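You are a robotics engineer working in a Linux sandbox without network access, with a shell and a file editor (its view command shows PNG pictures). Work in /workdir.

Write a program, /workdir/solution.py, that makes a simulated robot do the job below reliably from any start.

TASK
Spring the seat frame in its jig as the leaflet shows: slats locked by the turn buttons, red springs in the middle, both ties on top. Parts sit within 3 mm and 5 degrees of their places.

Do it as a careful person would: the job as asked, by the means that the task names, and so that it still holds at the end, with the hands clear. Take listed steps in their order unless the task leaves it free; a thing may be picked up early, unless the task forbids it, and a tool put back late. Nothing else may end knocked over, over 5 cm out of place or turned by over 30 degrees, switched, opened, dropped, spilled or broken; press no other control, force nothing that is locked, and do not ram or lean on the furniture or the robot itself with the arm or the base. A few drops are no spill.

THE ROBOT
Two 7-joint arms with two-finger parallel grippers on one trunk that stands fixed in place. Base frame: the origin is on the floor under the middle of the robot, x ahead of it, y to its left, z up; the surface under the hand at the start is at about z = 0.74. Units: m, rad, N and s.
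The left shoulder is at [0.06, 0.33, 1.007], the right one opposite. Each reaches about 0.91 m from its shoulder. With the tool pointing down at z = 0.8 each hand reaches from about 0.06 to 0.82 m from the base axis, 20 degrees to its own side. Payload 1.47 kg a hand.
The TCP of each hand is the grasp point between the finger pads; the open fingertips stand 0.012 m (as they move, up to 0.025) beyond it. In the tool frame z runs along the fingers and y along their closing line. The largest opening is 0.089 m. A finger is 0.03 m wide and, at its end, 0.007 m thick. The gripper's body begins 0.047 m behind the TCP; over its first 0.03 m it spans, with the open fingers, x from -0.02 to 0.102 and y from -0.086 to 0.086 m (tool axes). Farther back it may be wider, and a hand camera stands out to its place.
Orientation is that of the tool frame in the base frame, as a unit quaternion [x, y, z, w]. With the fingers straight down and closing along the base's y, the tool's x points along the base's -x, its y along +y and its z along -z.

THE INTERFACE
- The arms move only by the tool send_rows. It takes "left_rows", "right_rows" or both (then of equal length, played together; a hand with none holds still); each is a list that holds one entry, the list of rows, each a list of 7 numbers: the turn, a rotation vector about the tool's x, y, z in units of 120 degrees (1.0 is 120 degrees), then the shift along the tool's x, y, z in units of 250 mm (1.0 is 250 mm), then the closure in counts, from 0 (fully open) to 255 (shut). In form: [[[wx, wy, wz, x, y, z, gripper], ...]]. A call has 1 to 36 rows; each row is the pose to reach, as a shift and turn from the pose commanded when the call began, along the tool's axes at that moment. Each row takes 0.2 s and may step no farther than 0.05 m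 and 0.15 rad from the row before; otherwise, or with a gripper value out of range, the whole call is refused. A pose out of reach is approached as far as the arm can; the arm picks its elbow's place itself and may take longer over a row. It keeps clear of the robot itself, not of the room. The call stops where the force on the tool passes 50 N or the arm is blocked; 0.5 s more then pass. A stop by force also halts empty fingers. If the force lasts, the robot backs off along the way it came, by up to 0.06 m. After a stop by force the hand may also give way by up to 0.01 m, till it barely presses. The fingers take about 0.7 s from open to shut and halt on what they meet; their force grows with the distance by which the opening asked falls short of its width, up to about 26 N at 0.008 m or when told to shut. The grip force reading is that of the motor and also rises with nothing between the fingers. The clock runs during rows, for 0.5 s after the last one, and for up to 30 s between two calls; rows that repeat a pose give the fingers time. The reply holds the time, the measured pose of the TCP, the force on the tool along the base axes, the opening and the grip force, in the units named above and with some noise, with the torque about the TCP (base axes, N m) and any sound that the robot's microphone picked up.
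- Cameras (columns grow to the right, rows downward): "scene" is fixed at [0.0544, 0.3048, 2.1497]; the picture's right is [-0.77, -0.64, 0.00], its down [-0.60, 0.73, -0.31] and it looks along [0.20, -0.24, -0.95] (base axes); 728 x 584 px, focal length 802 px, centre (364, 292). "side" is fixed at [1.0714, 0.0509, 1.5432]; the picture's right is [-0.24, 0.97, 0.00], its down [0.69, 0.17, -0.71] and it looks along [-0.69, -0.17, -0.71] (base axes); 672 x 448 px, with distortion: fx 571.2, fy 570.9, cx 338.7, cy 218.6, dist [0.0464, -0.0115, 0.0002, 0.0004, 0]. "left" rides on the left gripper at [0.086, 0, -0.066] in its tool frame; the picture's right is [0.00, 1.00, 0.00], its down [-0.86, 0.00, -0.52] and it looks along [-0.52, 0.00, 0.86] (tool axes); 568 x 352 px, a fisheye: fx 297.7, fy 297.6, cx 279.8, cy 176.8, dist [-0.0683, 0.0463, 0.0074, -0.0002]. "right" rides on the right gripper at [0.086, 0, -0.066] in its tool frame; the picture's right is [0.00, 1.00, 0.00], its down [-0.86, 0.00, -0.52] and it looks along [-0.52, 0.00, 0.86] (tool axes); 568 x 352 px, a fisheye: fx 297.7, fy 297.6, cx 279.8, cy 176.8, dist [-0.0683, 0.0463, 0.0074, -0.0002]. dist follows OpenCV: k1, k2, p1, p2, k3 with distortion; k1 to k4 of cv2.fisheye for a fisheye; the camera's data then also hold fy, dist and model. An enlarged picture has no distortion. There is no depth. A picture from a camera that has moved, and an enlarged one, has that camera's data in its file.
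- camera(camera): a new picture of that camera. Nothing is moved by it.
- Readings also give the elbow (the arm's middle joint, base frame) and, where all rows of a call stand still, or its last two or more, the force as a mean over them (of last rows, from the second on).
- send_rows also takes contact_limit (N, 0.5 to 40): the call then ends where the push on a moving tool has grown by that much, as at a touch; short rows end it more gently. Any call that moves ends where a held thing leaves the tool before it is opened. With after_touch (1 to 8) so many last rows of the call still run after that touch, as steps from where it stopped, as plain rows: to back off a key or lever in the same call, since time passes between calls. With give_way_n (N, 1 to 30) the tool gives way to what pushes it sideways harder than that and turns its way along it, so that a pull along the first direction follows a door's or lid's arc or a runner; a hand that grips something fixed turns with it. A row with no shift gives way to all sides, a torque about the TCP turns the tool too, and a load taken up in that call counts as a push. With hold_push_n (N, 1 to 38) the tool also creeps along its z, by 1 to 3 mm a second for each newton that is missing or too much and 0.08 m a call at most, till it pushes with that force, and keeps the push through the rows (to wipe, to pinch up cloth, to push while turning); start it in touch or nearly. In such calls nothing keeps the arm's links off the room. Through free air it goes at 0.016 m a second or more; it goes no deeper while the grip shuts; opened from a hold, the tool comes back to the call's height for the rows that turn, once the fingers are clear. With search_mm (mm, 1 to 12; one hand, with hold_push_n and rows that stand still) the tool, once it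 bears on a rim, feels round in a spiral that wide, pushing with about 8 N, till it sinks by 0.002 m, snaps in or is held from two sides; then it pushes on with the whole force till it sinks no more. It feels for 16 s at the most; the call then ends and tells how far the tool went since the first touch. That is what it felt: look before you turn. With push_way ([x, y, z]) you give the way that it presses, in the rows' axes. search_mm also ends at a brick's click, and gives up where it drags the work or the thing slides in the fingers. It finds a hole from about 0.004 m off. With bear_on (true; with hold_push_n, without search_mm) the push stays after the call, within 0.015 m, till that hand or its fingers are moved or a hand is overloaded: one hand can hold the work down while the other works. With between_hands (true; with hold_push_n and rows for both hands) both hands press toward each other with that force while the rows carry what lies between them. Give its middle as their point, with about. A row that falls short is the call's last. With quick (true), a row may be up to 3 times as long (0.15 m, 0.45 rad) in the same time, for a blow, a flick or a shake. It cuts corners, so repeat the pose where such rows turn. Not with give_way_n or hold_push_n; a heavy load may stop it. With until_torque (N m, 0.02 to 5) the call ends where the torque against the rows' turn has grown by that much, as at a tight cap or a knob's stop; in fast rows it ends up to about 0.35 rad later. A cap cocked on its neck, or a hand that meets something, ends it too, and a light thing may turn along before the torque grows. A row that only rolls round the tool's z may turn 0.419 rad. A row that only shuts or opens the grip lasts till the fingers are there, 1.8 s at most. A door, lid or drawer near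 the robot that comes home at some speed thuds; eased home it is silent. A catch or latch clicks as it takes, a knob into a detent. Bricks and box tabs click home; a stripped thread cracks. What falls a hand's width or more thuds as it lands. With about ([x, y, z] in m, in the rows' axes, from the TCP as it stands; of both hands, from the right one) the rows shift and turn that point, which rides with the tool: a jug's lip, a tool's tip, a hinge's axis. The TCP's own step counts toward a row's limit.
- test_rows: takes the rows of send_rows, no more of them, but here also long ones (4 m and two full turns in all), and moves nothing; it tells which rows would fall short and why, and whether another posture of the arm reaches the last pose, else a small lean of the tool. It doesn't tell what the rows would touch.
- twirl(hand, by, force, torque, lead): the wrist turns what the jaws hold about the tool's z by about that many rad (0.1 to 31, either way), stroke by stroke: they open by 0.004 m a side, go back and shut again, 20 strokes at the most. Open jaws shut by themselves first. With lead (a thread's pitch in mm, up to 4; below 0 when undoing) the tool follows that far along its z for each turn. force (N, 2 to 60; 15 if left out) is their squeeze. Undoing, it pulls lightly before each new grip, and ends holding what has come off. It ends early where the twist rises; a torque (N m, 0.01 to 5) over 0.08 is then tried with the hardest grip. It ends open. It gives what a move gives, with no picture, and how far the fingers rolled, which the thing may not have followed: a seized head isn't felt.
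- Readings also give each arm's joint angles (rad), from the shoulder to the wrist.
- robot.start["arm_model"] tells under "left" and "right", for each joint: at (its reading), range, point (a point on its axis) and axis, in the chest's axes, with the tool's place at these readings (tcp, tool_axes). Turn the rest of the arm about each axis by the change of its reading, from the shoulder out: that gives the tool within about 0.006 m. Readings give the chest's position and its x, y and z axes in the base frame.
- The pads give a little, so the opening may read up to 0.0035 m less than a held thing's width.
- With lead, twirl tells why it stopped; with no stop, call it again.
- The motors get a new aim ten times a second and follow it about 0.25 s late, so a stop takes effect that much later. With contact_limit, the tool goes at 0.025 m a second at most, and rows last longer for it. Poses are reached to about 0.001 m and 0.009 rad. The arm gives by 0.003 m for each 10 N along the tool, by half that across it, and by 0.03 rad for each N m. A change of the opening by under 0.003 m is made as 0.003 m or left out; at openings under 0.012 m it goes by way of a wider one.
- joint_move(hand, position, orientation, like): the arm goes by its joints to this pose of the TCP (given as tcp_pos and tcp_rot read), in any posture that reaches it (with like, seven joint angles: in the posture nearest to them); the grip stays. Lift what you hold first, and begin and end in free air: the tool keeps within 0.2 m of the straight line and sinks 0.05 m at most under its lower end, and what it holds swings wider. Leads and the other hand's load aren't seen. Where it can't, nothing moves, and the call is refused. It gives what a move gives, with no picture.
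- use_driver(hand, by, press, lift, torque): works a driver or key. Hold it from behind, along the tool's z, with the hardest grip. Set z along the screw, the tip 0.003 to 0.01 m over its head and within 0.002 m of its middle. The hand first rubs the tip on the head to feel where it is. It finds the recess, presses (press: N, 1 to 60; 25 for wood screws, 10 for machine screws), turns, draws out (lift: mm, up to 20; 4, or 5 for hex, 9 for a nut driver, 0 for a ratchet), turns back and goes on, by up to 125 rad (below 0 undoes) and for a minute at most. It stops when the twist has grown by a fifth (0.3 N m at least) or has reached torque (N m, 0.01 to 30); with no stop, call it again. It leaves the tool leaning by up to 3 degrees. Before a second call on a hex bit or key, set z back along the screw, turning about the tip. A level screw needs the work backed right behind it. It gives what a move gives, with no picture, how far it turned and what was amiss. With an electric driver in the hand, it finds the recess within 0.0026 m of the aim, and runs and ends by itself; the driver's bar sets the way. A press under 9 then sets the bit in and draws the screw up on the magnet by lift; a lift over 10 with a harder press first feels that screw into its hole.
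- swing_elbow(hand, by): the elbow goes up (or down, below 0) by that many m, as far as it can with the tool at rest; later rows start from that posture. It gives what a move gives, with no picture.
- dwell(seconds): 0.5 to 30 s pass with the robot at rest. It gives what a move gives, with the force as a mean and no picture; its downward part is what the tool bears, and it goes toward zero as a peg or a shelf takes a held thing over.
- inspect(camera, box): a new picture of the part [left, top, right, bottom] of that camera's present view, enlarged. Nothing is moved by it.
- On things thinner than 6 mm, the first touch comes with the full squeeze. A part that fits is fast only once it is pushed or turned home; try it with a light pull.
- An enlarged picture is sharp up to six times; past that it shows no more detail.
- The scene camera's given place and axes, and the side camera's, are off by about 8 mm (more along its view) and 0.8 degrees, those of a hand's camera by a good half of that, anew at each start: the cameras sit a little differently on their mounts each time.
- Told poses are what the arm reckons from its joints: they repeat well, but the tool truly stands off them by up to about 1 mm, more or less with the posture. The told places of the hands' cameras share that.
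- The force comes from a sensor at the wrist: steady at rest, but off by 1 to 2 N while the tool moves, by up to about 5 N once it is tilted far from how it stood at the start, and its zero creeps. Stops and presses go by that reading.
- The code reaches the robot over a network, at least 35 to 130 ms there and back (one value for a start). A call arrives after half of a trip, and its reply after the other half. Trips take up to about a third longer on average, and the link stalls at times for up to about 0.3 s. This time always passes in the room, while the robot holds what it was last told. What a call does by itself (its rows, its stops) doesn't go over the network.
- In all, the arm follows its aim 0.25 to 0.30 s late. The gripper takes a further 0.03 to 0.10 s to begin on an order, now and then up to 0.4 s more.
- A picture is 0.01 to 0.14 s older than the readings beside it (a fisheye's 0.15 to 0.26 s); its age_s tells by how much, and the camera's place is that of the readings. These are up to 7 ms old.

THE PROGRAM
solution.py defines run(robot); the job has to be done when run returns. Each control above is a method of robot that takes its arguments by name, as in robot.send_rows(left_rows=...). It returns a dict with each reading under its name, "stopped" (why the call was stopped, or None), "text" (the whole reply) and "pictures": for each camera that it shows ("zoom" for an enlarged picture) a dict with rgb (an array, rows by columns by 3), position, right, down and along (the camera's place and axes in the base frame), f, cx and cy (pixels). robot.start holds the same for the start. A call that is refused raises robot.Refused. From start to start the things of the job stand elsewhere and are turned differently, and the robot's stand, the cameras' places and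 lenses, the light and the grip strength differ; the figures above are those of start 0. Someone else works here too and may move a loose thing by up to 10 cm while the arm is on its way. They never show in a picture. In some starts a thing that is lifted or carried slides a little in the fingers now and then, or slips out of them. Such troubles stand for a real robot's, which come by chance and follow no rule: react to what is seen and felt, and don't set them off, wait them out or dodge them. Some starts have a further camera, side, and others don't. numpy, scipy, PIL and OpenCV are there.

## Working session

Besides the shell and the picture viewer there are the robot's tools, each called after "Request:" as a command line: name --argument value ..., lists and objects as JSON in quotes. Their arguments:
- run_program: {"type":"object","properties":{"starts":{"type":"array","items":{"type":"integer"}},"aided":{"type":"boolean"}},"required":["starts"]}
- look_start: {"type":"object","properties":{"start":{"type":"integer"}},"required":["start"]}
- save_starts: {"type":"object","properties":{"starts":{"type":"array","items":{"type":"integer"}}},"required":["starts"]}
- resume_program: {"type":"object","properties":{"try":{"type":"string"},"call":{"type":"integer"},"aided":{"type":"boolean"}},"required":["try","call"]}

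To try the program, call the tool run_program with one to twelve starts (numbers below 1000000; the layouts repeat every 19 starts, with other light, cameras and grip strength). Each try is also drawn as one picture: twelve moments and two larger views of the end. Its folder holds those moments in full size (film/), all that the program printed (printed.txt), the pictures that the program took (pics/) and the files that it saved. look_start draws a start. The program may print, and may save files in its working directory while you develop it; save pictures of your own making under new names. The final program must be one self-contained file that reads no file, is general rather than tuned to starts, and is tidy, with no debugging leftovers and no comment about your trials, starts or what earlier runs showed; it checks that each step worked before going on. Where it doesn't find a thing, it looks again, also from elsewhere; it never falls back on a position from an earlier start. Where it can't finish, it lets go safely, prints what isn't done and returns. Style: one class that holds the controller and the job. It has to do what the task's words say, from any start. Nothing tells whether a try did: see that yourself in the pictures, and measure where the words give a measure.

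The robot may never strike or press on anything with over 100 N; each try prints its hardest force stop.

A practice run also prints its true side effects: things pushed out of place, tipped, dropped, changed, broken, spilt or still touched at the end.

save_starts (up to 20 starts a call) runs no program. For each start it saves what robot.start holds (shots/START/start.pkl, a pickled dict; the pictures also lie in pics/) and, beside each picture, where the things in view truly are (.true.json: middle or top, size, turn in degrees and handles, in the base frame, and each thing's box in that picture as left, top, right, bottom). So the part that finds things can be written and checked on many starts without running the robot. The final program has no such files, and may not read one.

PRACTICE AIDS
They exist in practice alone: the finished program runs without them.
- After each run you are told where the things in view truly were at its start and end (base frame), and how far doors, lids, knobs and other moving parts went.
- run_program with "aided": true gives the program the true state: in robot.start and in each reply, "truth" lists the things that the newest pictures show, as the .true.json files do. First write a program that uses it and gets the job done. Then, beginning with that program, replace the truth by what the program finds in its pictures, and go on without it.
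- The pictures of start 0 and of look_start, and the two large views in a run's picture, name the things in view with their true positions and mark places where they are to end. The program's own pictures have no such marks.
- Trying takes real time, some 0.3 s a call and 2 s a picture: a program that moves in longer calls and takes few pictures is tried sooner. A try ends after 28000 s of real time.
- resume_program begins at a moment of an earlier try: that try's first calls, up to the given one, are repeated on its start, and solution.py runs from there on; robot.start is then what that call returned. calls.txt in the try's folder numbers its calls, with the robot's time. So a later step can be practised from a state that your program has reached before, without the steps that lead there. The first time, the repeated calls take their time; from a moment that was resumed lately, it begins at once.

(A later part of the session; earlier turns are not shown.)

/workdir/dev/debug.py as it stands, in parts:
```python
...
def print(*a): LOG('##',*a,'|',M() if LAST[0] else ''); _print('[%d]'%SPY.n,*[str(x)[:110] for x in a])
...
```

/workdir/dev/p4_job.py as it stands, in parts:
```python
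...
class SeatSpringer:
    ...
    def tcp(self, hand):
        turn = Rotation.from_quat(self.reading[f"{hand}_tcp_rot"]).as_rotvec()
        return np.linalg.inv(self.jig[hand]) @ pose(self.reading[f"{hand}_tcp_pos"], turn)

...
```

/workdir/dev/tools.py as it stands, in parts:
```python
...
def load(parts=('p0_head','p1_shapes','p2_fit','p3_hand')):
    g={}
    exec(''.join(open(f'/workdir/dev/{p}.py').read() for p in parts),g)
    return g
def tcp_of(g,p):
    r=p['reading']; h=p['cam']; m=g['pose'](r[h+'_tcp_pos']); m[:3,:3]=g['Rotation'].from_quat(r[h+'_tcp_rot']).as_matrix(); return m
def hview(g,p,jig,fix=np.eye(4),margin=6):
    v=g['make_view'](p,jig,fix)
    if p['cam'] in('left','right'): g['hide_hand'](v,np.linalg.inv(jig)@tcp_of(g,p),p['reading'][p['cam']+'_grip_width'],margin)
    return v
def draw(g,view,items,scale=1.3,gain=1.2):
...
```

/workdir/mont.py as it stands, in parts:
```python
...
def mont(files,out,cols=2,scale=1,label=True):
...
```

```bash
cd /workdir && for s in 0 3 16; do echo == $s; grep -nE "recheck|survey|##" runs/011_start$s/log.txt | cut -c1-260 | head -22; done
```

```text
== 0
4:[30 55s] recheck
5:[30 55s] survey slat missing [0, 0, 0, 0] buttons [0, 0, 0, 0] sla(-169.9 115.1 -22.3 y90.0 t1.8); sla(-170.3 -114.2 -20.2 y90.0 t0.4); sla(-5.7 -224.1 -20.1 y-0.2 t0.4); sla(-5.5 -304.3 -20.5 y-0.2 t0.3); red(96.9 309.8 5.3 y109.6 t0.2); red(37.6 224.5 3.2 
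54:[95 186s] recheck r0.77/0.0 r0.76/0.0 r0.73/0.0 r0.69/0.0 b0.75/0.1 b0.73/0.0 b0.71/0.0 b0.81/0.0 t0.95/0.0 t0.93/0.0 s1.00/0.3 s0.99/0.2 s0.98/0.1 s0.98/0.2
55:[95 186s] survey slat missing [0, 0, 0, 0] buttons [0, 0, 0, 0] red(96.9 309.8 5.3 y109.6 t0.2); red(37.6 224.5 3.2 y73.4 t0.2); red(-36.7 225.0 7.4 y34.1 t0.2); red(-150.3 310.2 9.9 y-14.8 t0.8); blu(14.5 309.9 6.2 y150.4 t0.1); blu(-109.2 224.7 5.1 y-82.6
84:[144 275s] recheck r0.75/0.1 r0.77/0.1 r0.71/0.1 r0.65/0.0 b0.75/0.1 b0.72/0.0 b0.72/0.1 b0.80/0.1 t0.93/0.1 t0.93/0.1
85:[144 275s] survey red spring missing [0, 0, 0, 0] buttons [90, 90, 88, 90] red(96.9 309.8 5.3 y109.6 t0.2); red(37.6 224.5 3.2 y73.4 t0.2); red(-36.7 225.0 7.4 y34.1 t0.2); red(-150.3 310.2 9.9 y-14.8 t0.8); blu(14.5 309.9 6.2 y150.4 t0.1); blu(-109.2 224.7
134:[199 370s] recheck b0.75/0.1 b0.72/0.1 b0.72/0.1 b0.80/0.1 t0.95/0.1 t0.93/0.1 r0.70/1.5 r0.76/1.2 r0.76/1.2 r0.78/1.2
135:[199 370s] survey blue spring missing [0, 0, 0, 0] buttons [90, 90, 88, 90] blu(14.5 309.9 6.2 y150.4 t0.1); blu(-109.2 224.7 5.1 y-82.6 t0.3); blu(-67.7 309.9 7.2 y-42.3 t0.2); blu(109.9 224.8 5.1 y-165.1 t0.2); tie(-17.4 395.8 -24.1 y-0.0 t2.4); tie(-57.
184:[259 479s] recheck t0.97/0.1 t0.93/0.1 r0.69/1.5 r0.75/1.3 r0.75/1.3 r0.73/1.2 b0.69/2.1 b0.80/2.0 b0.75/2.1 b0.78/1.8
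185:[259 479s] survey tie missing [0, 0, 0, 0] buttons [90, 90, 88, 90] tie(-17.4 395.8 -24.1 y-0.0 t2.4); tie(-57.3 -433.7 -32.8 y161.6 t1.2)
192:[266 494s] ## Setback: a tie slipped out of the fingers | 0.93 0.93 seen 0.76
193:[272 499s] recheck t0.92/0.1 r0.69/1.5 r0.76/1.3 r0.76/1.3 r0.72/1.2 b0.69/2.1 b0.80/2.0 b0.75/2.1 b0.78/1.8
194:[272 499s] survey tie missing [0, 0, 0, 0] buttons [90, 90, 88, 90] tie(-57.3 -433.7 -32.8 y161.6 t1.2); tie(31.5 305.0 -25.4 y158.3 t3.8)
219:[308 571s] recheck t0.81/2.6 t0.68/1.3
220:[308 571s] survey tie missing [0, 2, 2, 0] buttons [90, 90, 88, 90] tie(46.2 -8.2 53.1 y89.5 t1.9)
221:[312 571s] recheck t0.67/1.3 t0.86/0.1
222:[330 615s] survey red spring missing [0, 2, 2, 0] buttons [90, 90, 88, 90] tie(46.2 -8.2 53.1 y89.5 t1.9)
223:[330 615s] ## Setback: a red spring can't be found | 0.11 0.03 seen 1.00
224:[336 620s] recheck t0.68/1.3 t0.85/0.0
225:[354 651s] survey red spring missing [0, 2, 2, 0] buttons [90, 90, 88, 90] tie(46.2 -8.2 53.1 y89.5 t1.9)
226:[354 651s] ## Setback: a red spring can't be found | 0.07 0.06 seen 0.97
227:[360 657s] recheck t0.68/1.4 t0.85/0.0
== 3
4:[30 59s] recheck
5:[30 59s] survey slat missing [0, 0, 0, 0] buttons [0, 0, 0, 0] sla(-170.3 115.5 -20.5 y90.0 t0.4); sla(-5.3 -224.4 -21.3 y-0.2 t0.3); sla(-170.5 -113.4 -19.1 y90.1 t0.3); sla(-4.9 -305.2 -22.5 y180.0 t0.1); red(-36.8 224.9 7.2 y28.7 t0.2); red(96.5 309.7 5.9
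60:[103 197s] recheck r0.77/0.1 r0.74/0.1 r0.75/0.1 r0.66/0.1 b0.77/0.1 b0.73/0.1 b0.72/0.0 b0.76/0.0 t0.99/0.0 t0.94/0.0 s0.98/0.3 s0.99/0.1 s0.98/0.1 s0.97/0.2
61:[103 197s] survey slat missing [0, 0, 0, 0] buttons [0, 0, 0, 0] red(-36.8 224.9 7.2 y28.7 t0.2); red(96.5 309.7 5.9 y107.6 t0.2); red(36.7 224.5 5.4 y67.9 t0.1); red(-149.3 309.5 5.3 y-8.3 t0.7); blu(14.5 309.7 5.8 y149.9 t0.0); blu(-109.6 224.6 5.6 y-88.8
81:[139 269s] ## Setback: a button can't be made out | 0.31 0.19 seen 1.00
82:[145 276s] recheck r0.76/0.1 r0.77/0.1 r0.74/0.1 r0.71/0.1 b0.78/0.1 b0.74/0.1 b0.71/0.1 b0.74/0.1 t0.98/0.1 t0.94/0.0 s0.92/0.8 s0.95/1.2 s0.97/1.1 s0.95/1.3
83:[145 276s] survey slat missing [0, 0, 0, 0] buttons [90, 90, 90, 0] red(-36.8 224.9 7.2 y28.7 t0.2); red(96.5 309.7 5.9 y107.6 t0.2); red(36.7 224.5 5.4 y67.9 t0.1); red(-149.3 309.5 5.3 y-8.3 t0.7); blu(14.5 309.7 5.8 y149.9 t0.0); blu(-109.6 224.6 5.6 y-8
91:[162 306s] recheck r0.78/0.1 r0.75/0.1 r0.75/0.1 r0.70/0.0 b0.78/0.1 b0.75/0.1 b0.73/0.1 b0.74/0.1 t0.99/0.1 t0.94/0.1
92:[162 306s] survey red spring missing [0, 0, 0, 0] buttons [90, 90, 90, 89] red(-36.8 224.9 7.2 y28.7 t0.2); red(96.5 309.7 5.9 y107.6 t0.2); red(36.7 224.5 5.4 y67.9 t0.1); red(-149.3 309.5 5.3 y-8.3 t0.7); blu(14.5 309.7 5.8 y149.9 t0.0); blu(-109.6 224.6 
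141:[227 435s] recheck b0.77/0.1 b0.75/0.1 b0.72/0.1 b0.78/0.1 t0.99/0.1 t0.94/0.1 r0.74/2.8 r0.77/1.0 r0.74/0.9 r0.73/1.1
142:[227 435s] survey blue spring missing [0, 1, 0, 0] buttons [90, 90, 90, 89] blu(14.5 309.7 5.8 y149.9 t0.0); blu(-109.6 224.6 5.6 y-88.8 t0.1); blu(-67.8 309.8 6.3 y-47.4 t0.1); blu(110.0 224.4 5.0 y-165.0 t0.2); tie(-16.1 396.1 -28.1 y-0.0 t1.4); tie(-14.
143:[231 435s] recheck b0.77/0.1 b0.75/0.1 b0.72/0.1 b0.77/0.1 t0.99/0.1 t0.94/0.1 r0.76/1.0 r0.73/0.9 r0.73/1.1
144:[249 472s] survey red spring missing [0, 1, 0, 0] buttons [90, 90, 90, 89] blu(14.5 309.7 5.8 y149.9 t0.0); blu(-109.6 224.6 5.6 y-88.8 t0.1); blu(-67.8 309.8 6.3 y-47.4 t0.1); blu(110.0 224.4 5.0 y-165.0 t0.2); tie(-16.1 396.1 -28.1 y-0.0 t1.4); tie(-14.8
145:[249 472s] ## Setback: a red spring can't be found | 0.16 0.15 seen 1.00
146:[255 478s] recheck b0.77/0.1 b0.74/0.1 b0.72/0.1 b0.76/0.1 t0.99/0.1 t0.94/0.1 r0.77/1.0 r0.74/0.9 r0.74/1.1
147:[273 510s] survey red spring missing [0, 1, 0, 0] buttons [90, 90, 90, 89] blu(14.5 309.7 5.8 y149.9 t0.0); blu(-109.6 224.6 5.6 y-88.8 t0.1); blu(-67.8 309.8 6.3 y-47.4 t0.1); blu(110.0 224.4 5.0 y-165.0 t0.2); tie(-16.1 396.1 -28.1 y-0.0 t1.4); tie(-14.8
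148:[273 510s] ## Setback: a red spring can't be found | 0.18 0.16 seen 1.00
149:[279 517s] recheck b0.77/0.1 b0.75/0.1 b0.72/0.1 b0.77/0.1 t0.99/0.1 t0.94/0.1 r0.75/1.0 r0.74/0.9 r0.74/1.1
150:[297 548s] survey red spring missing [0, 1, 0, 0] buttons [90, 90, 90, 89] blu(14.5 309.7 5.8 y149.9 t0.0); blu(-109.6 224.6 5.6 y-88.8 t0.1); blu(-67.8 309.8 6.3 y-47.4 t0.1); blu(110.0 224.4 5.0 y-165.0 t0.2); tie(-16.1 396.1 -28.1 y-0.0 t1.4); tie(-14.8
151:[297 548s] ## Setback: a red spring can't be found | 0.17 0.16 seen 1.00
152:[303 555s] recheck b0.77/0.1 b0.74/0.1 b0.71/0.1 b0.77/0.1 t0.99/0.1 t0.94/0.1 r0.75/1.0 r0.73/0.9 r0.73/1.1
153:[321 587s] survey red spring missing [0, 1, 0, 0] buttons [90, 90, 90, 89] blu(14.5 309.7 5.8 y149.9 t0.0); blu(-109.6 224.6 5.6 y-88.8 t0.1); blu(-67.8 309.8 6.3 y-47.4 t0.1); blu(110.0 224.4 5.0 y-165.0 t0.2); tie(-16.1 396.1 -28.1 y-0.0 t1.4); tie(-14.8
== 16
4:[30 56s] recheck
5:[30 56s] survey slat missing [0, 0, 0, 0] buttons [0, 0, 0, 0] sla(-169.9 -115.2 -21.6 y90.0 t3.2); sla(-6.0 -304.6 -18.5 y-0.1 t1.0); sla(-170.0 114.1 -19.8 y89.9 t3.0); sla(-6.1 -224.8 -18.2 y-0.0 t0.7); red(-36.5 225.7 5.5 y31.7 t0.2); red(36.5 225.5 5.9 
56:[95 184s] recheck r0.80/0.0 r0.78/0.1 r0.76/0.0 r0.75/0.1 b0.78/0.1 b0.75/0.1 b0.74/0.1 b0.74/0.0 t0.98/0.0 t0.95/0.0 s1.00/0.2 s0.99/0.2 s0.99/0.6 s1.00/0.2
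57:[95 184s] survey slat missing [0, 0, 0, 0] buttons [0, 0, 0, 0] red(-36.5 225.7 5.5 y31.7 t0.2); red(36.5 225.5 5.9 y71.0 t0.1); red(97.3 311.5 4.0 y109.2 t0.1); red(-149.9 310.0 7.5 y-4.3 t0.1); blu(-109.7 225.8 5.5 y-85.6 t0.2); blu(-67.8 310.5 6.4 y-45.6
66:[107 208s] ## Setback: a button can't be made out | 0.23 0.19 seen 1.00
67:[113 214s] recheck r0.81/0.1 r0.78/0.1 r0.77/0.0 r0.75/0.1 b0.78/0.1 b0.75/0.1 b0.74/0.1 b0.74/0.0 t0.99/0.0 t0.95/0.0 s0.98/0.2 s0.98/0.3 s0.99/0.6 s1.00/0.3
68:[113 214s] survey slat missing [0, 0, 0, 0] buttons [89, 0, 0, 0] red(-36.5 225.7 5.5 y31.7 t0.2); red(36.5 225.5 5.9 y71.0 t0.1); red(97.3 311.5 4.0 y109.2 t0.1); red(-149.9 310.0 7.5 y-4.3 t0.1); blu(-109.7 225.8 5.5 y-85.6 t0.2); blu(-67.8 310.5 6.4 y-45
90:[156 291s] recheck r0.79/0.1 r0.78/0.1 r0.76/0.0 r0.75/0.1 b0.78/0.1 b0.74/0.1 b0.74/0.1 b0.73/0.0 t0.99/0.1 t0.95/0.0
91:[156 291s] survey red spring missing [0, 0, 0, 0] buttons [89, 90, 79, 91] red(-36.5 225.7 5.5 y31.7 t0.2); red(36.5 225.5 5.9 y71.0 t0.1); red(97.3 311.5 4.0 y109.2 t0.1); red(-149.9 310.0 7.5 y-4.3 t0.1); blu(-109.7 225.8 5.5 y-85.6 t0.2); blu(-67.8 310.5
92:[160 291s] recheck r0.79/0.1 r0.78/0.1 r0.76/0.0 r0.74/0.1 b0.77/0.1 b0.75/0.1 b0.74/0.1 b0.74/0.0 t0.99/0.1 t0.95/0.0 s0.98/1.2 s0.96/1.3 s0.96/1.0 s0.97/1.4
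93:[160 291s] survey slat missing [0, 0, 0, 0] buttons [89, 90, 86, 91] red(-36.5 225.7 5.5 y31.7 t0.2); red(36.5 225.5 5.9 y71.0 t0.1); red(97.3 311.5 4.0 y109.2 t0.1); red(-149.9 310.0 7.5 y-4.3 t0.1); blu(-109.7 225.8 5.5 y-85.6 t0.2); blu(-67.8 310.5 6.4 y
101:[178 321s] recheck r0.81/0.0 r0.77/0.1 r0.76/0.0 r0.75/0.1 b0.77/0.1 b0.75/0.1 b0.74/0.1 b0.75/0.0 t0.99/0.0 t0.95/0.0
102:[178 321s] survey red spring missing [0, 0, 0, 0] buttons [89, 90, 91, 91] red(-36.5 225.7 5.5 y31.7 t0.2); red(36.5 225.5 5.9 y71.0 t0.1); red(97.3 311.5 4.0 y109.2 t0.1); red(-149.9 310.0 7.5 y-4.3 t0.1); blu(-109.7 225.8 5.5 y-85.6 t0.2); blu(-67.8 310.
161:[253 473s] recheck b0.77/0.1 b0.74/0.1 b0.74/0.1 b0.75/0.0 t0.99/0.0 t0.95/0.0 r0.75/1.6 r0.66/1.1 r0.68/1.5 r0.74/1.7
162:[253 473s] survey blue spring missing [0, 0, 0, 0] buttons [89, 90, 91, 91] blu(-109.7 225.8 5.5 y-85.6 t0.2); blu(-67.8 310.5 6.4 y-45.6 t0.2); blu(110.0 226.0 4.8 y-169.4 t0.3); blu(15.0 311.5 4.0 y148.6 t0.2); tie(-15.3 -390.0 -30.0 y-0.0 t1.4); tie(-15
221:[337 626s] recheck t0.99/0.0 t0.95/0.0 r0.75/1.6 r0.67/1.1 r0.69/1.5 r0.73/1.7 b0.66/1.4 b0.72/1.9 b0.79/1.6 b0.72/1.3
222:[337 626s] survey tie missing [0, 0, 0, 0] buttons [89, 90, 91, 91] tie(-15.3 -390.0 -30.0 y-0.0 t1.4); tie(-15.4 395.0 -28.9 y0.2 t0.9)
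247:[369 686s] ## Setback: a tie did not stay in its place | 0.71 0.67 seen 0.68
248:[375 692s] recheck r0.23/2.1 r0.23/2.0 b0.23/2.1 b0.23/1.4 t0.77/1.0 t0.64/1.3
249:[375 692s] survey tie missing [0, 2, 2, 0] buttons [89, 90, 91, 91] tie(-45.5 -0.5 68.9 y-89.9 t1.1)
250:[379 692s] recheck t0.77/1.0 t0.65/1.3
251:[397 726s] survey red spring missing [0, 2, 2, 0] buttons [89, 90, 91, 91] tie(-45.5 -0.5 68.9 y-89.9 t1.1)
```

```bash
cd /workdir && sed -n '1,3p;6,55p' runs/011_start16/log.txt | cut -c1-170; echo ...; sed -n '103,135p;223,247p' runs/011_start16/log.txt | cut -c1-170
```

```text
[4 5s] frame (612.9 -73.8 779.7 y0.0 t0.2) 0.88 0.87 seen 0.84
[12 22s] cal left [4.5 0.9 -4.6 2.7 3.2 5.3] (616.0 -79.8 781.9 y0.0 t0.0) 0.92 0.76 seen 0.70
[23 45s] cal right [-0.1 -4.6 1.8 0.2 1.4 -8.5] (615.3 -81.1 782.2 y-0.3 t0.0) 0.93 0.93 seen 0.75
[30 56s] PICK left slat (-170.0 114.1 -19.8 y89.9 t3.0)
[32 81s]   locate (-170.1 115.2 -22.4 y90.0 t0.6) moved [1.1 0.2 -2.6 39.9 -8.5 0.5] 0.99 0.99 seen 0.97
[34 86s]   approach False [-0.8 -0.8 0.5 -1.4 -3.6 -6.8] F [-0.3, 0.3, 0.3] j7 -0.461 str 0.483
[35 87s]   gripped w 0.0279 held [-0.9 -0.7 18.5]
[35 87s]  install (0.0 93.0 0.0 y0.0 t0.0)
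[37 92s]   locate (0.8 94.5 24.1 y0.1 t1.0) moved [0.2 0.8 0.1 15.3 1.3 -3.0] 0.88 0.88 seen 0.62
[37 92s]   frame [0.7 0.3 0.3 0.2 -0.1 -0.3]
[38 93s]   settle [-0.3 -0.0 -0.4 0.6 -3.9 1.7]
[39 96s]   approach True [-0.3 -0.0 1.3 0.6 -3.9 1.7] F [-0.2, 0.1, -1.5] j7 -2.185 str 0.641
[42 99s]   frame [-0.4 -0.3 -0.4 -0.3 0.1 -0.8]
[42 99s]   locate (0.2 93.2 -0.9 y-0.1 t0.5) moved [-0.1 -0.2 -0.6 8.3 -3.6 -2.2] 0.95 0.95 seen 0.97
[42 99s]   released (0.5 93.5 -0.5 y-0.0 t0.5)
[42 99s] PICK right slat (-169.9 -115.2 -21.6 y90.0 t3.2)
[47 117s]   locate (-169.9 -116.1 -23.5 y90.0 t0.2) moved [-0.9 0.1 -1.9 53.3 0.5 0.8] 0.97 0.97 seen 1.00
[49 121s]   approach False [0.2 0.1 -0.2 -0.1 -5.8 1.3] F [0.3, 0.4, 0.1] j7 -1.042 str 0.407
[50 123s]   gripped w 0.0279 held [0.2 0.1 19.1]
[50 123s]  install (0.0 31.0 0.0 y0.0 t0.0)
[52 128s]   locate (0.6 29.9 25.8 y-0.0 t1.5) moved [0.3 -0.8 1.0 4.2 26.9 2.1] 0.90 0.89 seen 0.51
[52 128s]   frame [-0.4 -0.1 -1.0 -0.7 -0.3 0.9]
[56 132s]   settle [-1.0 -0.3 0.7 0.4 6.1 -1.7]
[57 135s]   approach True [0.0 0.3 4.4 0.4 2.1 -1.7] F [0.1, 0.4, -0.3] j7 0.688 str 0.618
[58 135s]   locate (-0.7 31.4 0.4 y-0.1 t1.5) moved [-0.0 0.2 -1.0 3.1 -27.0 -0.8] 0.88 0.87 seen 0.53
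[58 135s]   frame [-0.8 -0.2 -0.2 -0.1 0.1 0.4]
[61 137s]   frame [-0.8 -0.5 -1.1 -1.0 -0.1 0.4]
[61 137s]   locate (-0.6 30.7 -2.1 y-0.2 t0.1) moved [-0.0 -0.6 -2.4 -3.8 26.0 -1.4] 0.96 0.96 seen 0.97
[61 137s]   released (0.2 31.2 -0.9 y-0.2 t0.1)
[61 137s] PICK right slat (-6.1 -224.8 -18.2 y-0.0 t0.7)
[63 140s]   locate (-3.8 -224.0 -22.6 y0.1 t0.4) moved [2.4 0.8 -4.4 -0.4 -17.7 2.0] 0.98 0.98 seen 1.00
[65 145s]   approach False [0.4 -0.5 0.1 1.0 0.3 1.1] F [0.2, 0.4, 0.3] j7 0.209 str 0.550
[66 146s]   gripped w 0.0279 held [0.5 -0.5 18.2]
[66 146s]  install (0.0 -31.0 0.0 y0.0 t0.0)
[68 149s]   locate (-1.1 -31.2 23.5 y-0.0 t1.6) moved [-1.6 -1.2 -0.2 0.9 33.5 0.3] 0.91 0.90 seen 0.50
[68 149s]   frame [-1.0 1.2 -0.8 0.5 -0.1 0.6]
[70 151s]   settle [-0.1 -0.2 0.5 -3.4 -0.4 -0.8]
[71 154s]   approach True [-0.0 -0.5 4.1 -1.4 1.6 1.2] F [0.4, -0.7, -0.8] j7 0.569 str 0.591
[74 156s]   frame [-1.1 0.2 -1.0 0.5 -0.1 0.4]
[74 156s]   locate (-1.4 -30.7 -2.4 y-0.0 t0.1) moved [-0.2 -0.5 -3.7 -2.8 -0.7 -2.6] 0.96 0.96 seen 0.97
[74 156s]   released (-0.3 -30.9 -1.4 y-0.1 t0.1)
[74 156s] PICK right slat (-6.0 -304.6 -18.5 y-0.1 t1.0)
[76 159s]   locate (-3.9 -305.1 -22.8 y0.0 t0.3) moved [2.2 -0.4 -4.3 12.4 -16.4 1.8] 0.98 0.98 seen 1.00
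[78 164s]   approach False [-0.4 -0.4 0.1 2.4 -0.8 -0.1] F [0.0, 0.6, 0.3] j7 0.04 str 0.553
[79 165s]   gripped w 0.0279 held [-0.5 -0.4 18.1]
[79 165s]  install (0.0 -93.0 0.0 y0.0 t0.0)
[81 169s]   locate (-1.5 -93.6 24.4 y0.0 t1.4) moved [-1.0 -1.0 0.1 -0.5 29.8 -0.1] 0.91 0.90 seen 0.50
[81 169s]   frame [-0.4 0.4 -1.0 0.8 0.2 -1.5]
[85 172s]   settle [0.1 0.7 0.9 -1.1 -3.5 0.1]
[86 176s]   approach True [-0.1 -0.1 2.3 2.9 18.4 2.2] F [0.0, 0.4, -1.6] j7 0.431 str 0.577
[89 178s]   frame [-0.6 0.3 -0.9 0.3 -0.0 0.5]
[89 178s]   locate (-0.3 -92.3 -1.6 y-0.0 t0.2) moved [0.6 0.5 -0.8 -1.8 -18.0 -1.0] 0.95 0.95 seen 0.97
[89 178s]   released (0.2 -92.6 -0.7 y-0.1 t0.2)
...
[178 321s] PICK left red spring (36.5 225.5 5.9 y71.0 t0.1)
[180 327s]   locate (35.3 224.5 7.4 y73.1 t0.4) moved [-1.4 0.8 1.5 -7.5 -1.9 36.6] 0.73 0.72 seen 1.00
[182 333s]   approach False [-0.3 0.2 -0.6 4.6 -1.2 1.9] F [0.5, 0.4, 0.6] j7 0.698 str 0.623
[183 335s]   gripped w 0.0511 held [-0.3 0.0 41.3]
[183 335s]  aside (-165.0 130.0 7.5 y0.0 t0.0)
[185 339s]   locate (-165.0 129.6 32.1 y71.4 t0.8) moved [-0.1 -0.4 -0.4 6.1 2.3 24.4] 0.80 0.77 seen 0.90
[187 343s]   approach True [-0.7 -0.6 2.5 -0.5 -4.2 2.0] F [0.6, 0.7, 0.8] j7 0.976 str 0.486
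[190 346s]   frame [-1.4 -0.9 0.0 -0.1 -0.0 -0.3]
[190 346s]   locate (-164.7 129.8 6.9 y71.9 t0.2) moved [0.2 0.6 -0.1 -0.2 2.8 7.3] 0.76 0.75 seen 1.00
[190 346s]   released (-163.3 130.6 6.9 y71.9 t0.2)
[190 346s] PICK right red spring (-163.3 130.6 6.9 y71.9 t0.2)
[194 357s]   locate (-164.9 129.4 7.7 y72.3 t0.4) moved [-1.7 1.1 0.7 -3.1 -1.2 6.3] 0.76 0.76 seen 1.00
[196 362s]   approach False [0.6 0.8 -0.1 0.0 -3.1 -1.4] F [-0.4, 0.7, 0.2] j7 0.145 str 0.550
[197 364s]   gripped w 0.0511 held [0.5 0.8 41.8]
[197 364s]  install (42.0 -31.0 40.5 y0.0 t0.0)
[199 368s]   locate (42.1 -30.5 62.7 y68.6 t0.5) moved [0.3 0.6 -0.8 6.5 6.7 -30.0] 0.76 0.76 seen 0.91
[199 368s]   frame [-1.0 -1.2 0.2 -0.6 -0.7 -2.6]
[200 369s]   settle [-0.0 -0.1 0.6 5.5 2.4 -0.0]
[201 372s]   approach True [-0.2 0.5 1.5 3.5 2.4 -0.0] F [-0.2, 0.7, 1.0] j7 -0.115 str 0.643
[204 375s]   frame [-1.0 -1.0 -0.2 -0.3 -0.5 -1.2]
[204 375s]   locate (41.6 -32.4 40.2 y69.2 t0.4) moved [-0.2 -0.7 -0.1 -6.2 -2.2 10.4] 0.73 0.72 seen 1.00
[204 375s]   released (42.7 -31.4 40.4 y69.3 t0.3)
[204 375s] PICK left red spring (-36.5 225.7 5.5 y31.7 t0.2)
[208 386s]   locate (-37.7 225.1 6.7 y32.9 t0.4) moved [-1.3 0.1 1.2 -2.2 -5.1 20.6] 0.77 0.76 seen 1.00
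[210 393s]   approach False [-0.2 -0.9 -1.0 -4.1 -3.9 -0.9] F [0.4, 0.3, 0.6] j7 0.778 str 0.555
[211 395s]   gripped w 0.0517 held [-0.5 -0.6 40.8]
[211 395s]  install (-42.0 -31.0 40.5 y0.0 t0.0)
[213 399s]   locate (-42.1 -32.2 65.9 y31.6 t0.3) moved [0.1 -1.2 0.4 2.3 0.9 22.7] 0.82 0.80 seen 0.90
[213 399s]   frame [-1.8 -2.1 0.2 -0.6 -0.1 -3.8]
[214 400s]   settle [-0.3 0.0 0.2 4.0 -2.0 -2.0]
[215 403s]   approach True [-1.0 -0.1 1.6 -2.0 2.0 -0.0] F [0.5, 0.4, 1.0] j7 0.997 str 0.688
[218 406s]   frame [-1.6 -1.2 0.2 -0.3 0.0 -3.6]
[218 406s]   locate (-43.6 -31.8 40.0 y28.8 t0.3) moved [0.1 1.2 -0.3 -4.1 -5.3 -48.5] 0.75 0.75 seen 1.00
[337 626s] PICK right tie (-15.3 -390.0 -30.0 y-0.0 t1.4)
[339 632s]   locate (-14.7 -390.1 -32.7 y0.1 t0.3) moved [0.6 -0.1 -2.7 -18.0 -5.1 1.2] 0.92 0.92 seen 0.71
[341 637s]   approach True [0.2 0.3 1.7 3.7 -1.9 -0.3] F [-0.1, 1.4, 1.2] j7 -0.058 str 0.558
[343 639s]   gripped w 0.012 held [0.2 0.1 39.4]
[343 639s]  install (42.0 0.0 69.0 y90.0 t0.0)
[346 646s]   locate (40.5 -0.3 95.0 y89.9 t0.1) moved [-0.0 1.2 1.7 4.5 6.8 -3.7] 0.88 0.64 seen 0.38
[346 646s]   frame [-0.4 -0.8 -0.4 0.3 -0.2 -2.2]
[347 647s]   settle [-0.1 0.4 -1.1 -1.5 1.2 0.6]
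[348 650s]   approach False [-0.4 0.4 1.4 -2.9 5.5 0.6] F [-0.6, 1.1, 1.7] j7 -0.908 str 0.661
[351 653s]   frame [-2.0 -1.1 -1.2 0.1 -0.2 -1.2]
[351 653s]   locate (38.2 -1.1 66.5 y89.5 t0.9) moved [-0.4 2.8 -1.5 -19.0 -5.6 -6.4] 0.85 0.85 seen 0.71
[351 653s]   released (40.2 0.0 67.7 y89.6 t0.9)
[351 653s] PICK left tie (-15.4 395.0 -28.9 y0.2 t0.9)
[355 663s]   locate (-15.5 394.7 -30.9 y-0.1 t0.2) moved [-0.1 -0.3 -2.0 -13.7 -9.3 -4.5] 0.94 0.93 seen 0.71
[357 668s]   approach False [0.4 0.6 0.5 -5.1 1.2 0.7] F [0.6, 0.6, 1.1] j7 0.342 str 0.541
[358 669s]   gripped w 0.012 held [0.4 0.5 38.2]
[358 669s]  install (-42.0 0.0 69.0 y90.0 t0.0)
[361 677s]   locate (-39.7 1.5 93.9 y-90.1 t0.3) moved [-0.5 1.8 0.7 -4.0 0.4 -0.8] 0.70 0.30 seen 0.38
[361 677s]   frame [-0.6 -0.5 0.2 0.1 0.2 -1.5]
[365 681s]   settle [0.1 -0.7 -0.3 4.3 -4.7 7.9]
[366 684s]   approach False [0.2 0.0 1.7 1.5 -4.8 -3.4] F [0.2, 1.0, 2.1] j7 -0.595 str 0.670
[369 686s]   frame [0.0 0.0 0.0 0.0 0.0 0.0]
[369 686s]   locate (-45.5 -0.5 68.9 y-89.9 t1.1) moved [0.1 -2.9 0.0 20.5 0.1 6.1] 0.71 0.67 seen 0.68
[369 686s]   released (-45.5 -0.5 68.9 y-89.9 t1.1)
[369 686s] ## Setback: a tie did not stay in its place | 0.71 0.67 seen 0.68
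```

```bash
cd /workdir && cat >> dev/tools.py <<'EOF'
def shots(run):
    ps=pickle.load(open(f'/workdir/runs/{run}/shots.pkl','rb'))
    for p in ps: p['rgb']=cv2.imdecode(p['rgb'],1)
    return {p['n']:p for p in ps}
def view_of(g,p):
    return hview(g,p,p['jig'],p['mount'] if p['mount'] is not None else np.eye(4))
def kind_of(g,name): return [k for k in g['KINDS'] if k.name==name][0]
EOF
cat mont.py; cat > dev/v1.py <<'EOF'
from tools import *
g=load(); S=shots('011_start16')
ims=[]
for n in (346,361,351,369):
    p=S[n]; v=view_of(g,p); tcp=np.linalg.inv(p['jig'])@tcp_of(g,p); k=g['TIE']
    T=tcp@p['load'][1] if p['load'] else p['parts'][-1][1]
    f=g['fit']([v],k.model,T,g['spread'](3,(2,4,1.5)))
    print(n,v.rgb.shape,g['gap'](T,f.pose)*1e3,f.match,np.sqrt(np.diag(np.linalg.inv(f.information+np.eye(6))))*1e3)
    ims.append(draw(g,v,[(k.model,f.pose)],scale=1.2))
cv2.imwrite('/tmp/a.png',np.vstack([np.hstack(ims[:2]),np.hstack(ims[2:])]))
EOF
cd dev && python3 v1.py
```

```text
import sys,cv2,numpy as np
def mont(files,out,cols=2,scale=1,label=True):
    ims=[cv2.imread(f) if isinstance(f,str) else f for f in files]
    h=max(i.shape[0] for i in ims); w=max(i.shape[1] for i in ims)
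    o=[]
    for f,i in zip(files,ims):
        c=np.zeros((h,w,3),np.uint8); c[:i.shape[0],:i.shape[1]]=i
        if scale!=1: c=cv2.resize(c,None,fx=scale,fy=scale,interpolation=cv2.INTER_AREA if scale<1 else cv2.INTER_CUBIC)
        if label and isinstance(f,str): cv2.putText(c,f.split('/')[-1][:-4],(4,14),0,0.45,(0,255,255),1)
        o.append(c)
    while len(o)%cols: o.append(o[0]*0)
    cv2.imwrite(out,np.vstack([np.hstack(o[k:k+cols]) for k in range(0,len(o),cols)]))
if __name__=='__main__':
    mont(sys.argv[4:],sys.argv[1],int(sys.argv[2]),float(sys.argv[3]))
346 (568, 568, 3) [-0.1   1.3   1.59  8.04  4.72 -4.34] 0.8571428571428571 [ 0.27  0.37  0.76 27.49 10.9   4.35]
361 (568, 568, 3) [-0.46  1.81  1.    4.49 -1.98  1.82] 0.6046511627906976 [ 0.39  0.41  0.58 37.77  5.87  5.03]
351 (568, 568, 3) [ -0.39   2.89  -1.47 -18.    -5.25  -7.36] 0.75 [ 0.25  0.18  0.36 16.87  3.4   1.71]
369 (568, 568, 3) [ 0.05 -2.83  0.16 21.35 -3.67  6.46] 0.6447368421052632 [ 0.41  0.22  0.77 16.94  5.95  2.3 ]
```

View /tmp/a.png

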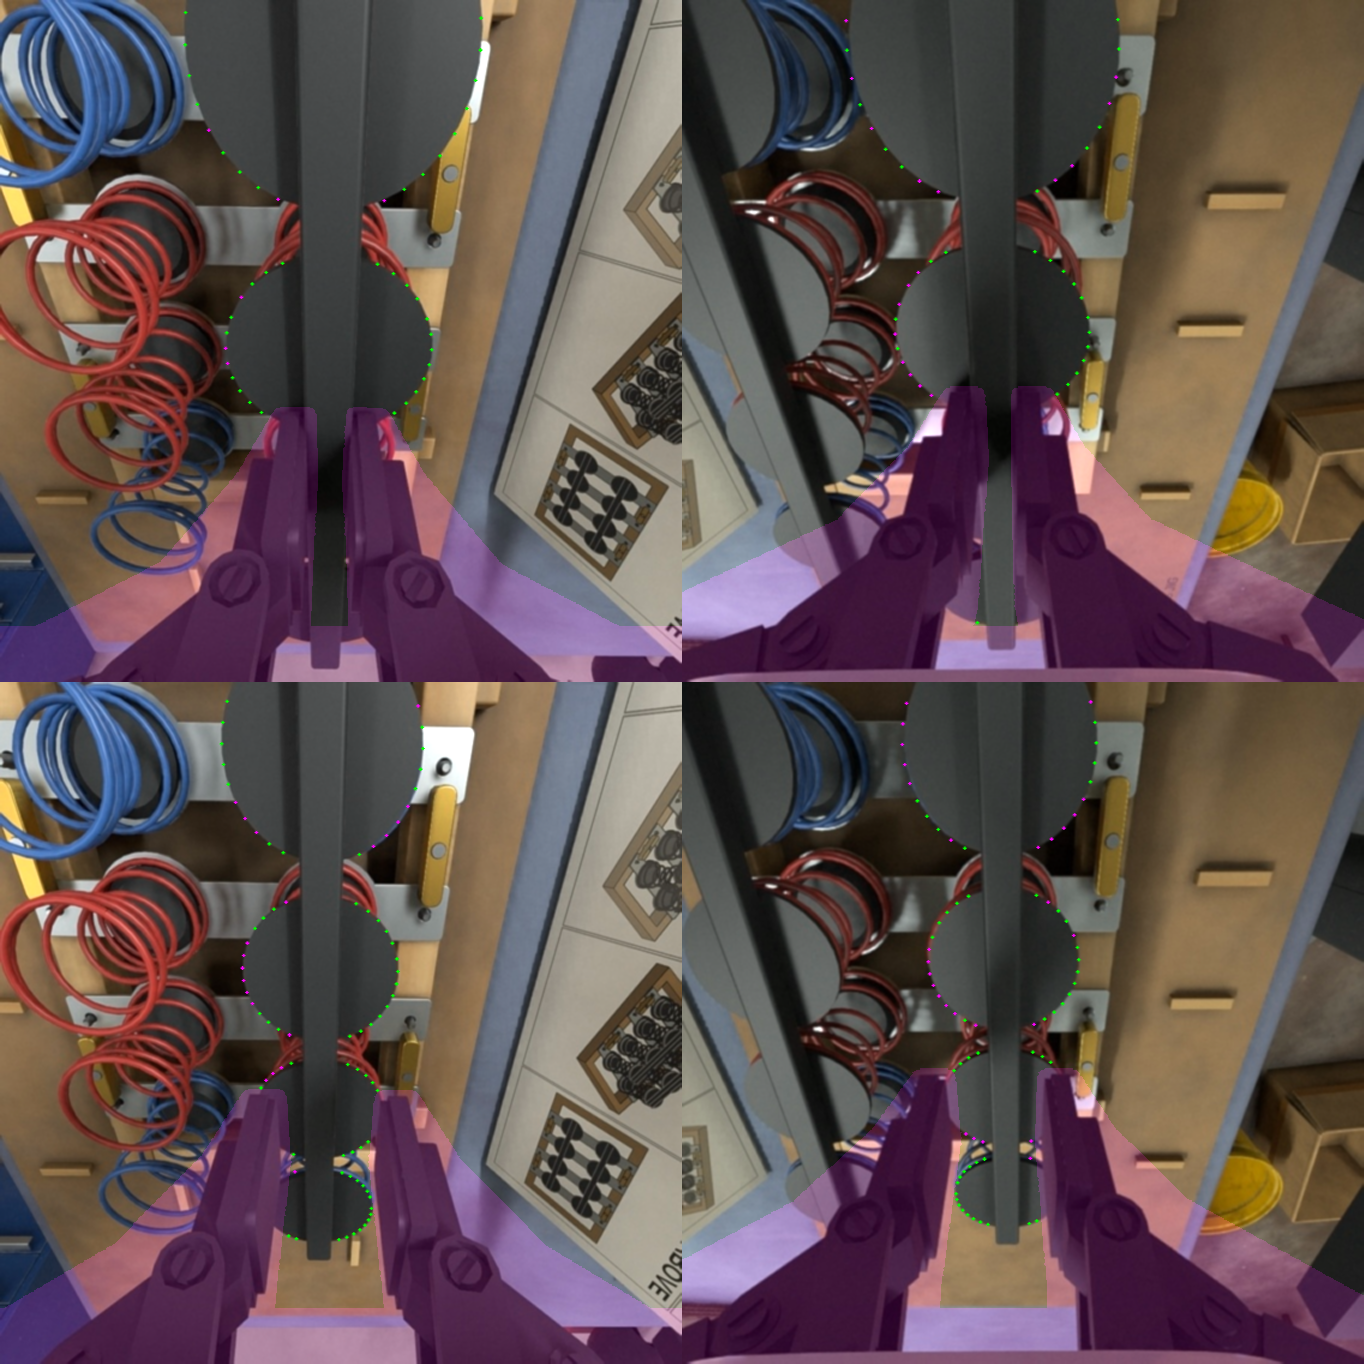

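```bash
cd /workdir && cat > dev/v2.py <<'EOF'
from tools import *
g=load(); S=shots('011_start16')
ims=[]
for n in (355,361,369,339,346,351):
    p=S[n]; v=view_of(g,p); tcp=np.linalg.inv(p['jig'])@tcp_of(g,p)
    im=np.clip(p['rgb'][:,:,::-1].astype(float)*2.2,0,255).astype(np.uint8).copy()
    a=g['project'](v,g['carry'](tcp,[[0,0,0.025],[0.013,0,0.025],[0.02,0,-0.03]]))[0]
    cv2.line(im,tuple(a[0].round().astype(int)),tuple(a[2].round().astype(int)),(0,255,255),1)
    ims.append(cv2.resize(im[290:568,130:430],None,fx=1.5,fy=1.5,interpolation=cv2.INTER_CUBIC))
    print(n,p['cam'],a.round(1).tolist(),p['reading'][p['cam']+'_grip_width'],p['reading'][p['cam']+'_contact_force'])
mont(ims,'/tmp/a.png',3)
EOF
cd dev && python3 v2.py
```

```text
355 left [[260.7, 357.9], [259.8, 330.1], [250.6, 472.4]] 0.0279 [0.7, 0.2, 0.1]
361 left [[264.2, 355.9], [263.5, 327.9], [256.9, 468.8]] 0.012 [1.0, 0.4, -0.6]
369 left [[262.9, 355.6], [262.2, 327.7], [254.5, 468.6]] 0.0283 [0.9, 0.2, 0.2]
339 right [[271.7, 375.6], [271.9, 347.0], [269.7, 520.7]] 0.0276 [-0.2, 1.3, 0.4]
346 right [[275.4, 373.5], [275.9, 344.9], [276.9, 515.3]] 0.012 [-0.4, 1.3, 0.1]
351 right [[275.1, 373.4], [275.5, 344.8], [276.3, 516.0]] 0.0283 [-0.4, 1.2, 0.2]
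```

View /tmp/a.png

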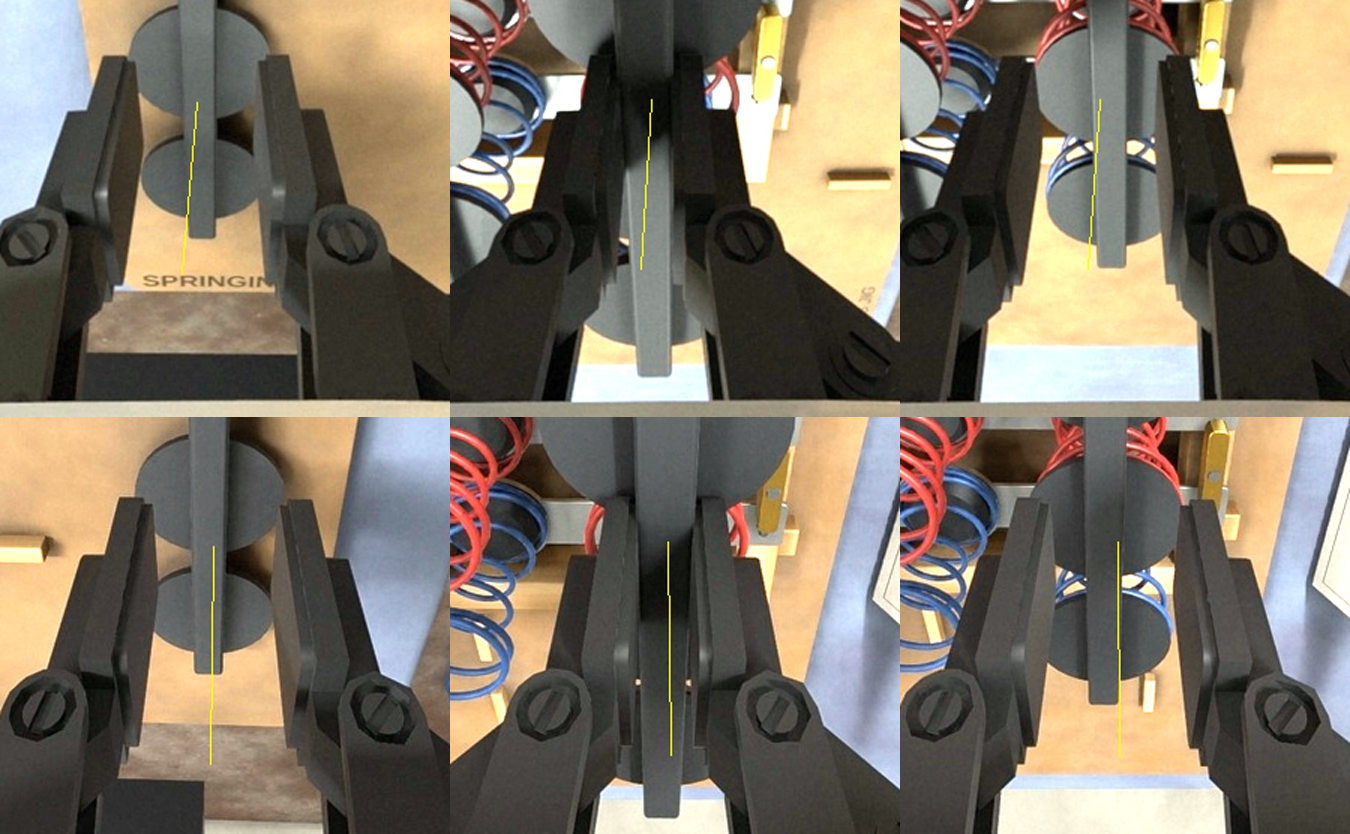

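```bash
cd /workdir && cat > dev/v3.py <<'EOF'
from tools import *
g=load(); S=shots('011_start16')
for h in('left','right'):
    R=[]
    for n,p in S.items():
        if p['cam']!=h: continue
        v=g['make_view'](p,np.eye(4)); R.append(np.linalg.inv(tcp_of(g,p))@v.told)
    d=np.array([g['gap'](R[0],r) for r in R])*1e3; d-=np.median(d,0)
    print(h,len(d),d.std(0),abs(d).max(0)); print(d[:12])
print([k for k in p.keys()]); print(p.get('age_s'))
EOF
cd dev && python3 v3.py; sed -n 30,34p ../runs/011_start16/calls.txt | cut -c1-400; ls ../runs/011_start16/pics | head -5; cat ../runs/011_start16/pics/$(ls ../runs/011_start16/pics | grep json | sed -n 20p) | head -c 900; sed -n 58,66p ../runs/011_start16/log.txt | cut -c1-150;  sed -n 69,100p ../runs/011_start16/log.txt | cut -c1-150
```

```text
left 60 [0.36 0.34 0.25 0.93 0.84 1.02] [0.98 1.05 0.55 2.51 2.24 2.9 ]
[[ 0.23 -0.27  0.03 -0.22 -1.   -0.06]
 [ 0.38 -0.09 -0.09 -1.1   0.99  0.27]
 [-0.72  0.46  0.07 -1.16 -0.71 -1.94]
 [-0.27  0.85  0.45 -1.49 -0.34  0.4 ]
 [-0.74  0.78  0.27 -1.78 -1.1  -0.48]
 [ 0.15  0.91  0.28 -0.73 -0.75 -0.69]
 [-0.41  1.05  0.49 -2.51  0.82  1.36]
 [ 0.1   0.21 -0.25  1.16  0.66  1.63]
 [-0.8   0.27  0.02 -0.09 -1.2  -0.13]
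 [ 0.    0.18 -0.33 -0.59  0.82  1.02]
 [ 0.12 -0.01 -0.26  0.24  0.53 -0.21]
 [-0.56  0.33 -0.06  0.13 -1.2  -0.42]]
right 62 [0.62 0.39 0.27 0.98 1.02 0.84] [1.73 1.46 0.56 2.92 2.54 1.73]
[[-0.06  0.31 -0.08 -0.03 -1.26 -0.38]
 [-0.28  0.07  0.25  1.33  0.2  -1.54]
 [-1.06  0.3   0.21 -0.26  0.68  0.65]
 [-1.62 -1.16 -0.26 -2.92 -0.88  0.14]
 [-1.29  0.22  0.17 -0.1   0.37 -0.38]
 [ 0.17 -0.16  0.18 -0.17 -0.09  0.81]
 [ 0.01  0.21  0.11  1.63 -0.01 -0.46]
 [ 0.07 -0.04  0.27  0.17  1.55  0.52]
 [ 0.07 -0.31  0.17  0.38  0.01 -1.11]
 [-0.06 -0.27  0.38 -1.07  0.94 -0.  ]
 [ 0.08 -0.08  0.14 -0.28 -0.44  0.19]
 [-0.42 -0.14  0.54 -0.49 -0.1  -1.61]]
['position', 'right', 'down', 'along', 'f', 'cx', 'cy', 'age_s', 'rgb', 'cam', 'n', 'truth', 'jig', 'mount', 'reading', 'parts', 'buttons', 'load']
0.231
30 56.6 s inspect
31 81.2 s send_rows
32 81.3 s inspect
33 82.2 s send_rows
34 86.6 s send_rows
000_left.json
000_left.png
000_right.json
000_right.png
000_scene.json
{"position": [0.5303, 0.0148, 0.8915], "right": [0.0018, 1.0, -0.001], "down": [0.8601, -0.0011, 0.5102], "along": [0.5102, -0.0018, -0.8601], "f": 346.1, "cx": 274.7, "cy": 285.6, "age_s": 0.206}[95 184s] BUTTON 0
[97 190s]   frame [-0.2 0.4 -0.1 0.2 -0.2 -1.1]
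[97 190s]   button left -0.8 0.92 0.08 seen 1.00
[99 193s]   settle [0.1 0.2 0.3 -3.8 -5.8 3.3]
[100 195s]   approach False [0.7 -0.6 -0.1 4.1 2.3 3.3] F [-0.1, 0.4, 0.6] j7 0.159 str 0.584
[105 204s]   frame [0.1 0.1 0.2 0.3 -0.0 -0.2]
[105 204s]   button left 88.5 0.88 0.13 seen 1.00
[105 204s] BUTTON 1
[107 208s] ## Setback: a button can't be made out | 0.23 0.19 seen 1.00
[113 214s] BUTTON 1
[115 221s]   frame [-0.2 -0.3 0.1 -0.1 -0.2 -0.9]
[115 221s]   button left 0.3 1.00 0.96 seen 1.00
[119 225s]   settle [0.6 -0.5 0.1 -0.1 0.2 -2.6]
[120 227s]   approach False [-0.2 0.3 0.6 -0.1 0.2 5.4] F [0.1, 0.6, 0.6] j7 0.375 str 0.666
[125 236s]   frame [0.2 1.4 0.2 0.0 -0.0 -0.2]
[125 236s]   button left 89.9 0.77 0.08 seen 1.00
[125 236s] BUTTON 2
[131 252s]   frame [-1.0 -0.6 -1.0 -0.4 0.5 2.1]
[131 252s]   button right 0.2 0.62 0.35 seen 1.00
[134 255s]   settle [-0.3 -0.3 0.1 5.8 -5.5 -1.8]
[135 258s]   approach False [-0.1 0.1 -0.4 -6.0 -1.2 6.4] F [-0.1, 0.5, 0.3] j7 -2.51 str 0.712
[140 267s]   frame [-2.1 -1.3 -1.5 0.3 0.7 -2.0]
[140 267s]   button right 90.6 0.77 0.12 seen 1.00
[140 267s] BUTTON 3
[142 271s]   frame [-0.4 0.0 0.2 0.3 -0.1 -3.1]
[142 271s]   button right 1.0 0.88 0.15 seen 1.00
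[144 273s]   settle [0.2 -0.4 -0.0 -0.5 -6.2 -1.3]
[145 276s]   approach False [-0.0 0.1 0.4 1.6 3.7 -1.3] F [-0.1, 0.6, 0.5] j7 -2.595 str 0.674
[150 285s]   frame [-0.9 0.3 -0.2 0.1 0.0 -2.5]
[150 285s]   button right 91.0 0.85 0.08 seen 1.00
[156 291s] recheck r0.79/0.1 r0.78/0.1 r0.76/0.0 r0.75/0.1 b0.78/0.1 b0.74/0.1 b0.74/0.1 b0.73/0.0 t0.99/0.1 t0.95/0.0
[156 291s] survey red spring missing [0, 0, 0, 0] buttons [89, 90, 79, 91] red(-36.5 225.7 5.5 y31.7 t0.2); red(36.5 225.5 5.9 y71.0 t0.1); red(97.3 3
[160 291s] recheck r0.79/0.1 r0.78/0.1 r0.76/0.0 r0.74/0.1 b0.77/0.1 b0.75/0.1 b0.74/0.1 b0.74/0.0 t0.99/0.1 t0.95/0.0 s0.98/1.2 s0.96/1.3 s0.96/1.0 s
[160 291s] survey slat missing [0, 0, 0, 0] buttons [89, 90, 86, 91] red(-36.5 225.7 5.5 y31.7 t0.2); red(36.5 225.5 5.9 y71.0 t0.1); red(97.3 311.5 4
[160 291s] BUTTON 2
[162 299s]   frame [-1.6 -1.0 -0.6 0.1 0.3 -2.0]
[162 299s]   button right 92.2 0.62 0.08 seen 1.00
[166 304s]   settle [0.4 -0.9 1.1 -4.5 2.7 5.1]
[167 306s]   approach False [0.0 0.3 -1.0 -1.6 2.0 5.2] F [-0.3, 0.5, 0.5] j7 -0.892 str 0.712
[172 315s]   frame [-2.4 -0.8 -1.4 -0.2 0.6 -1.0]
[172 315s]   button right 91.5 0.73 0.08 seen 1.00
```

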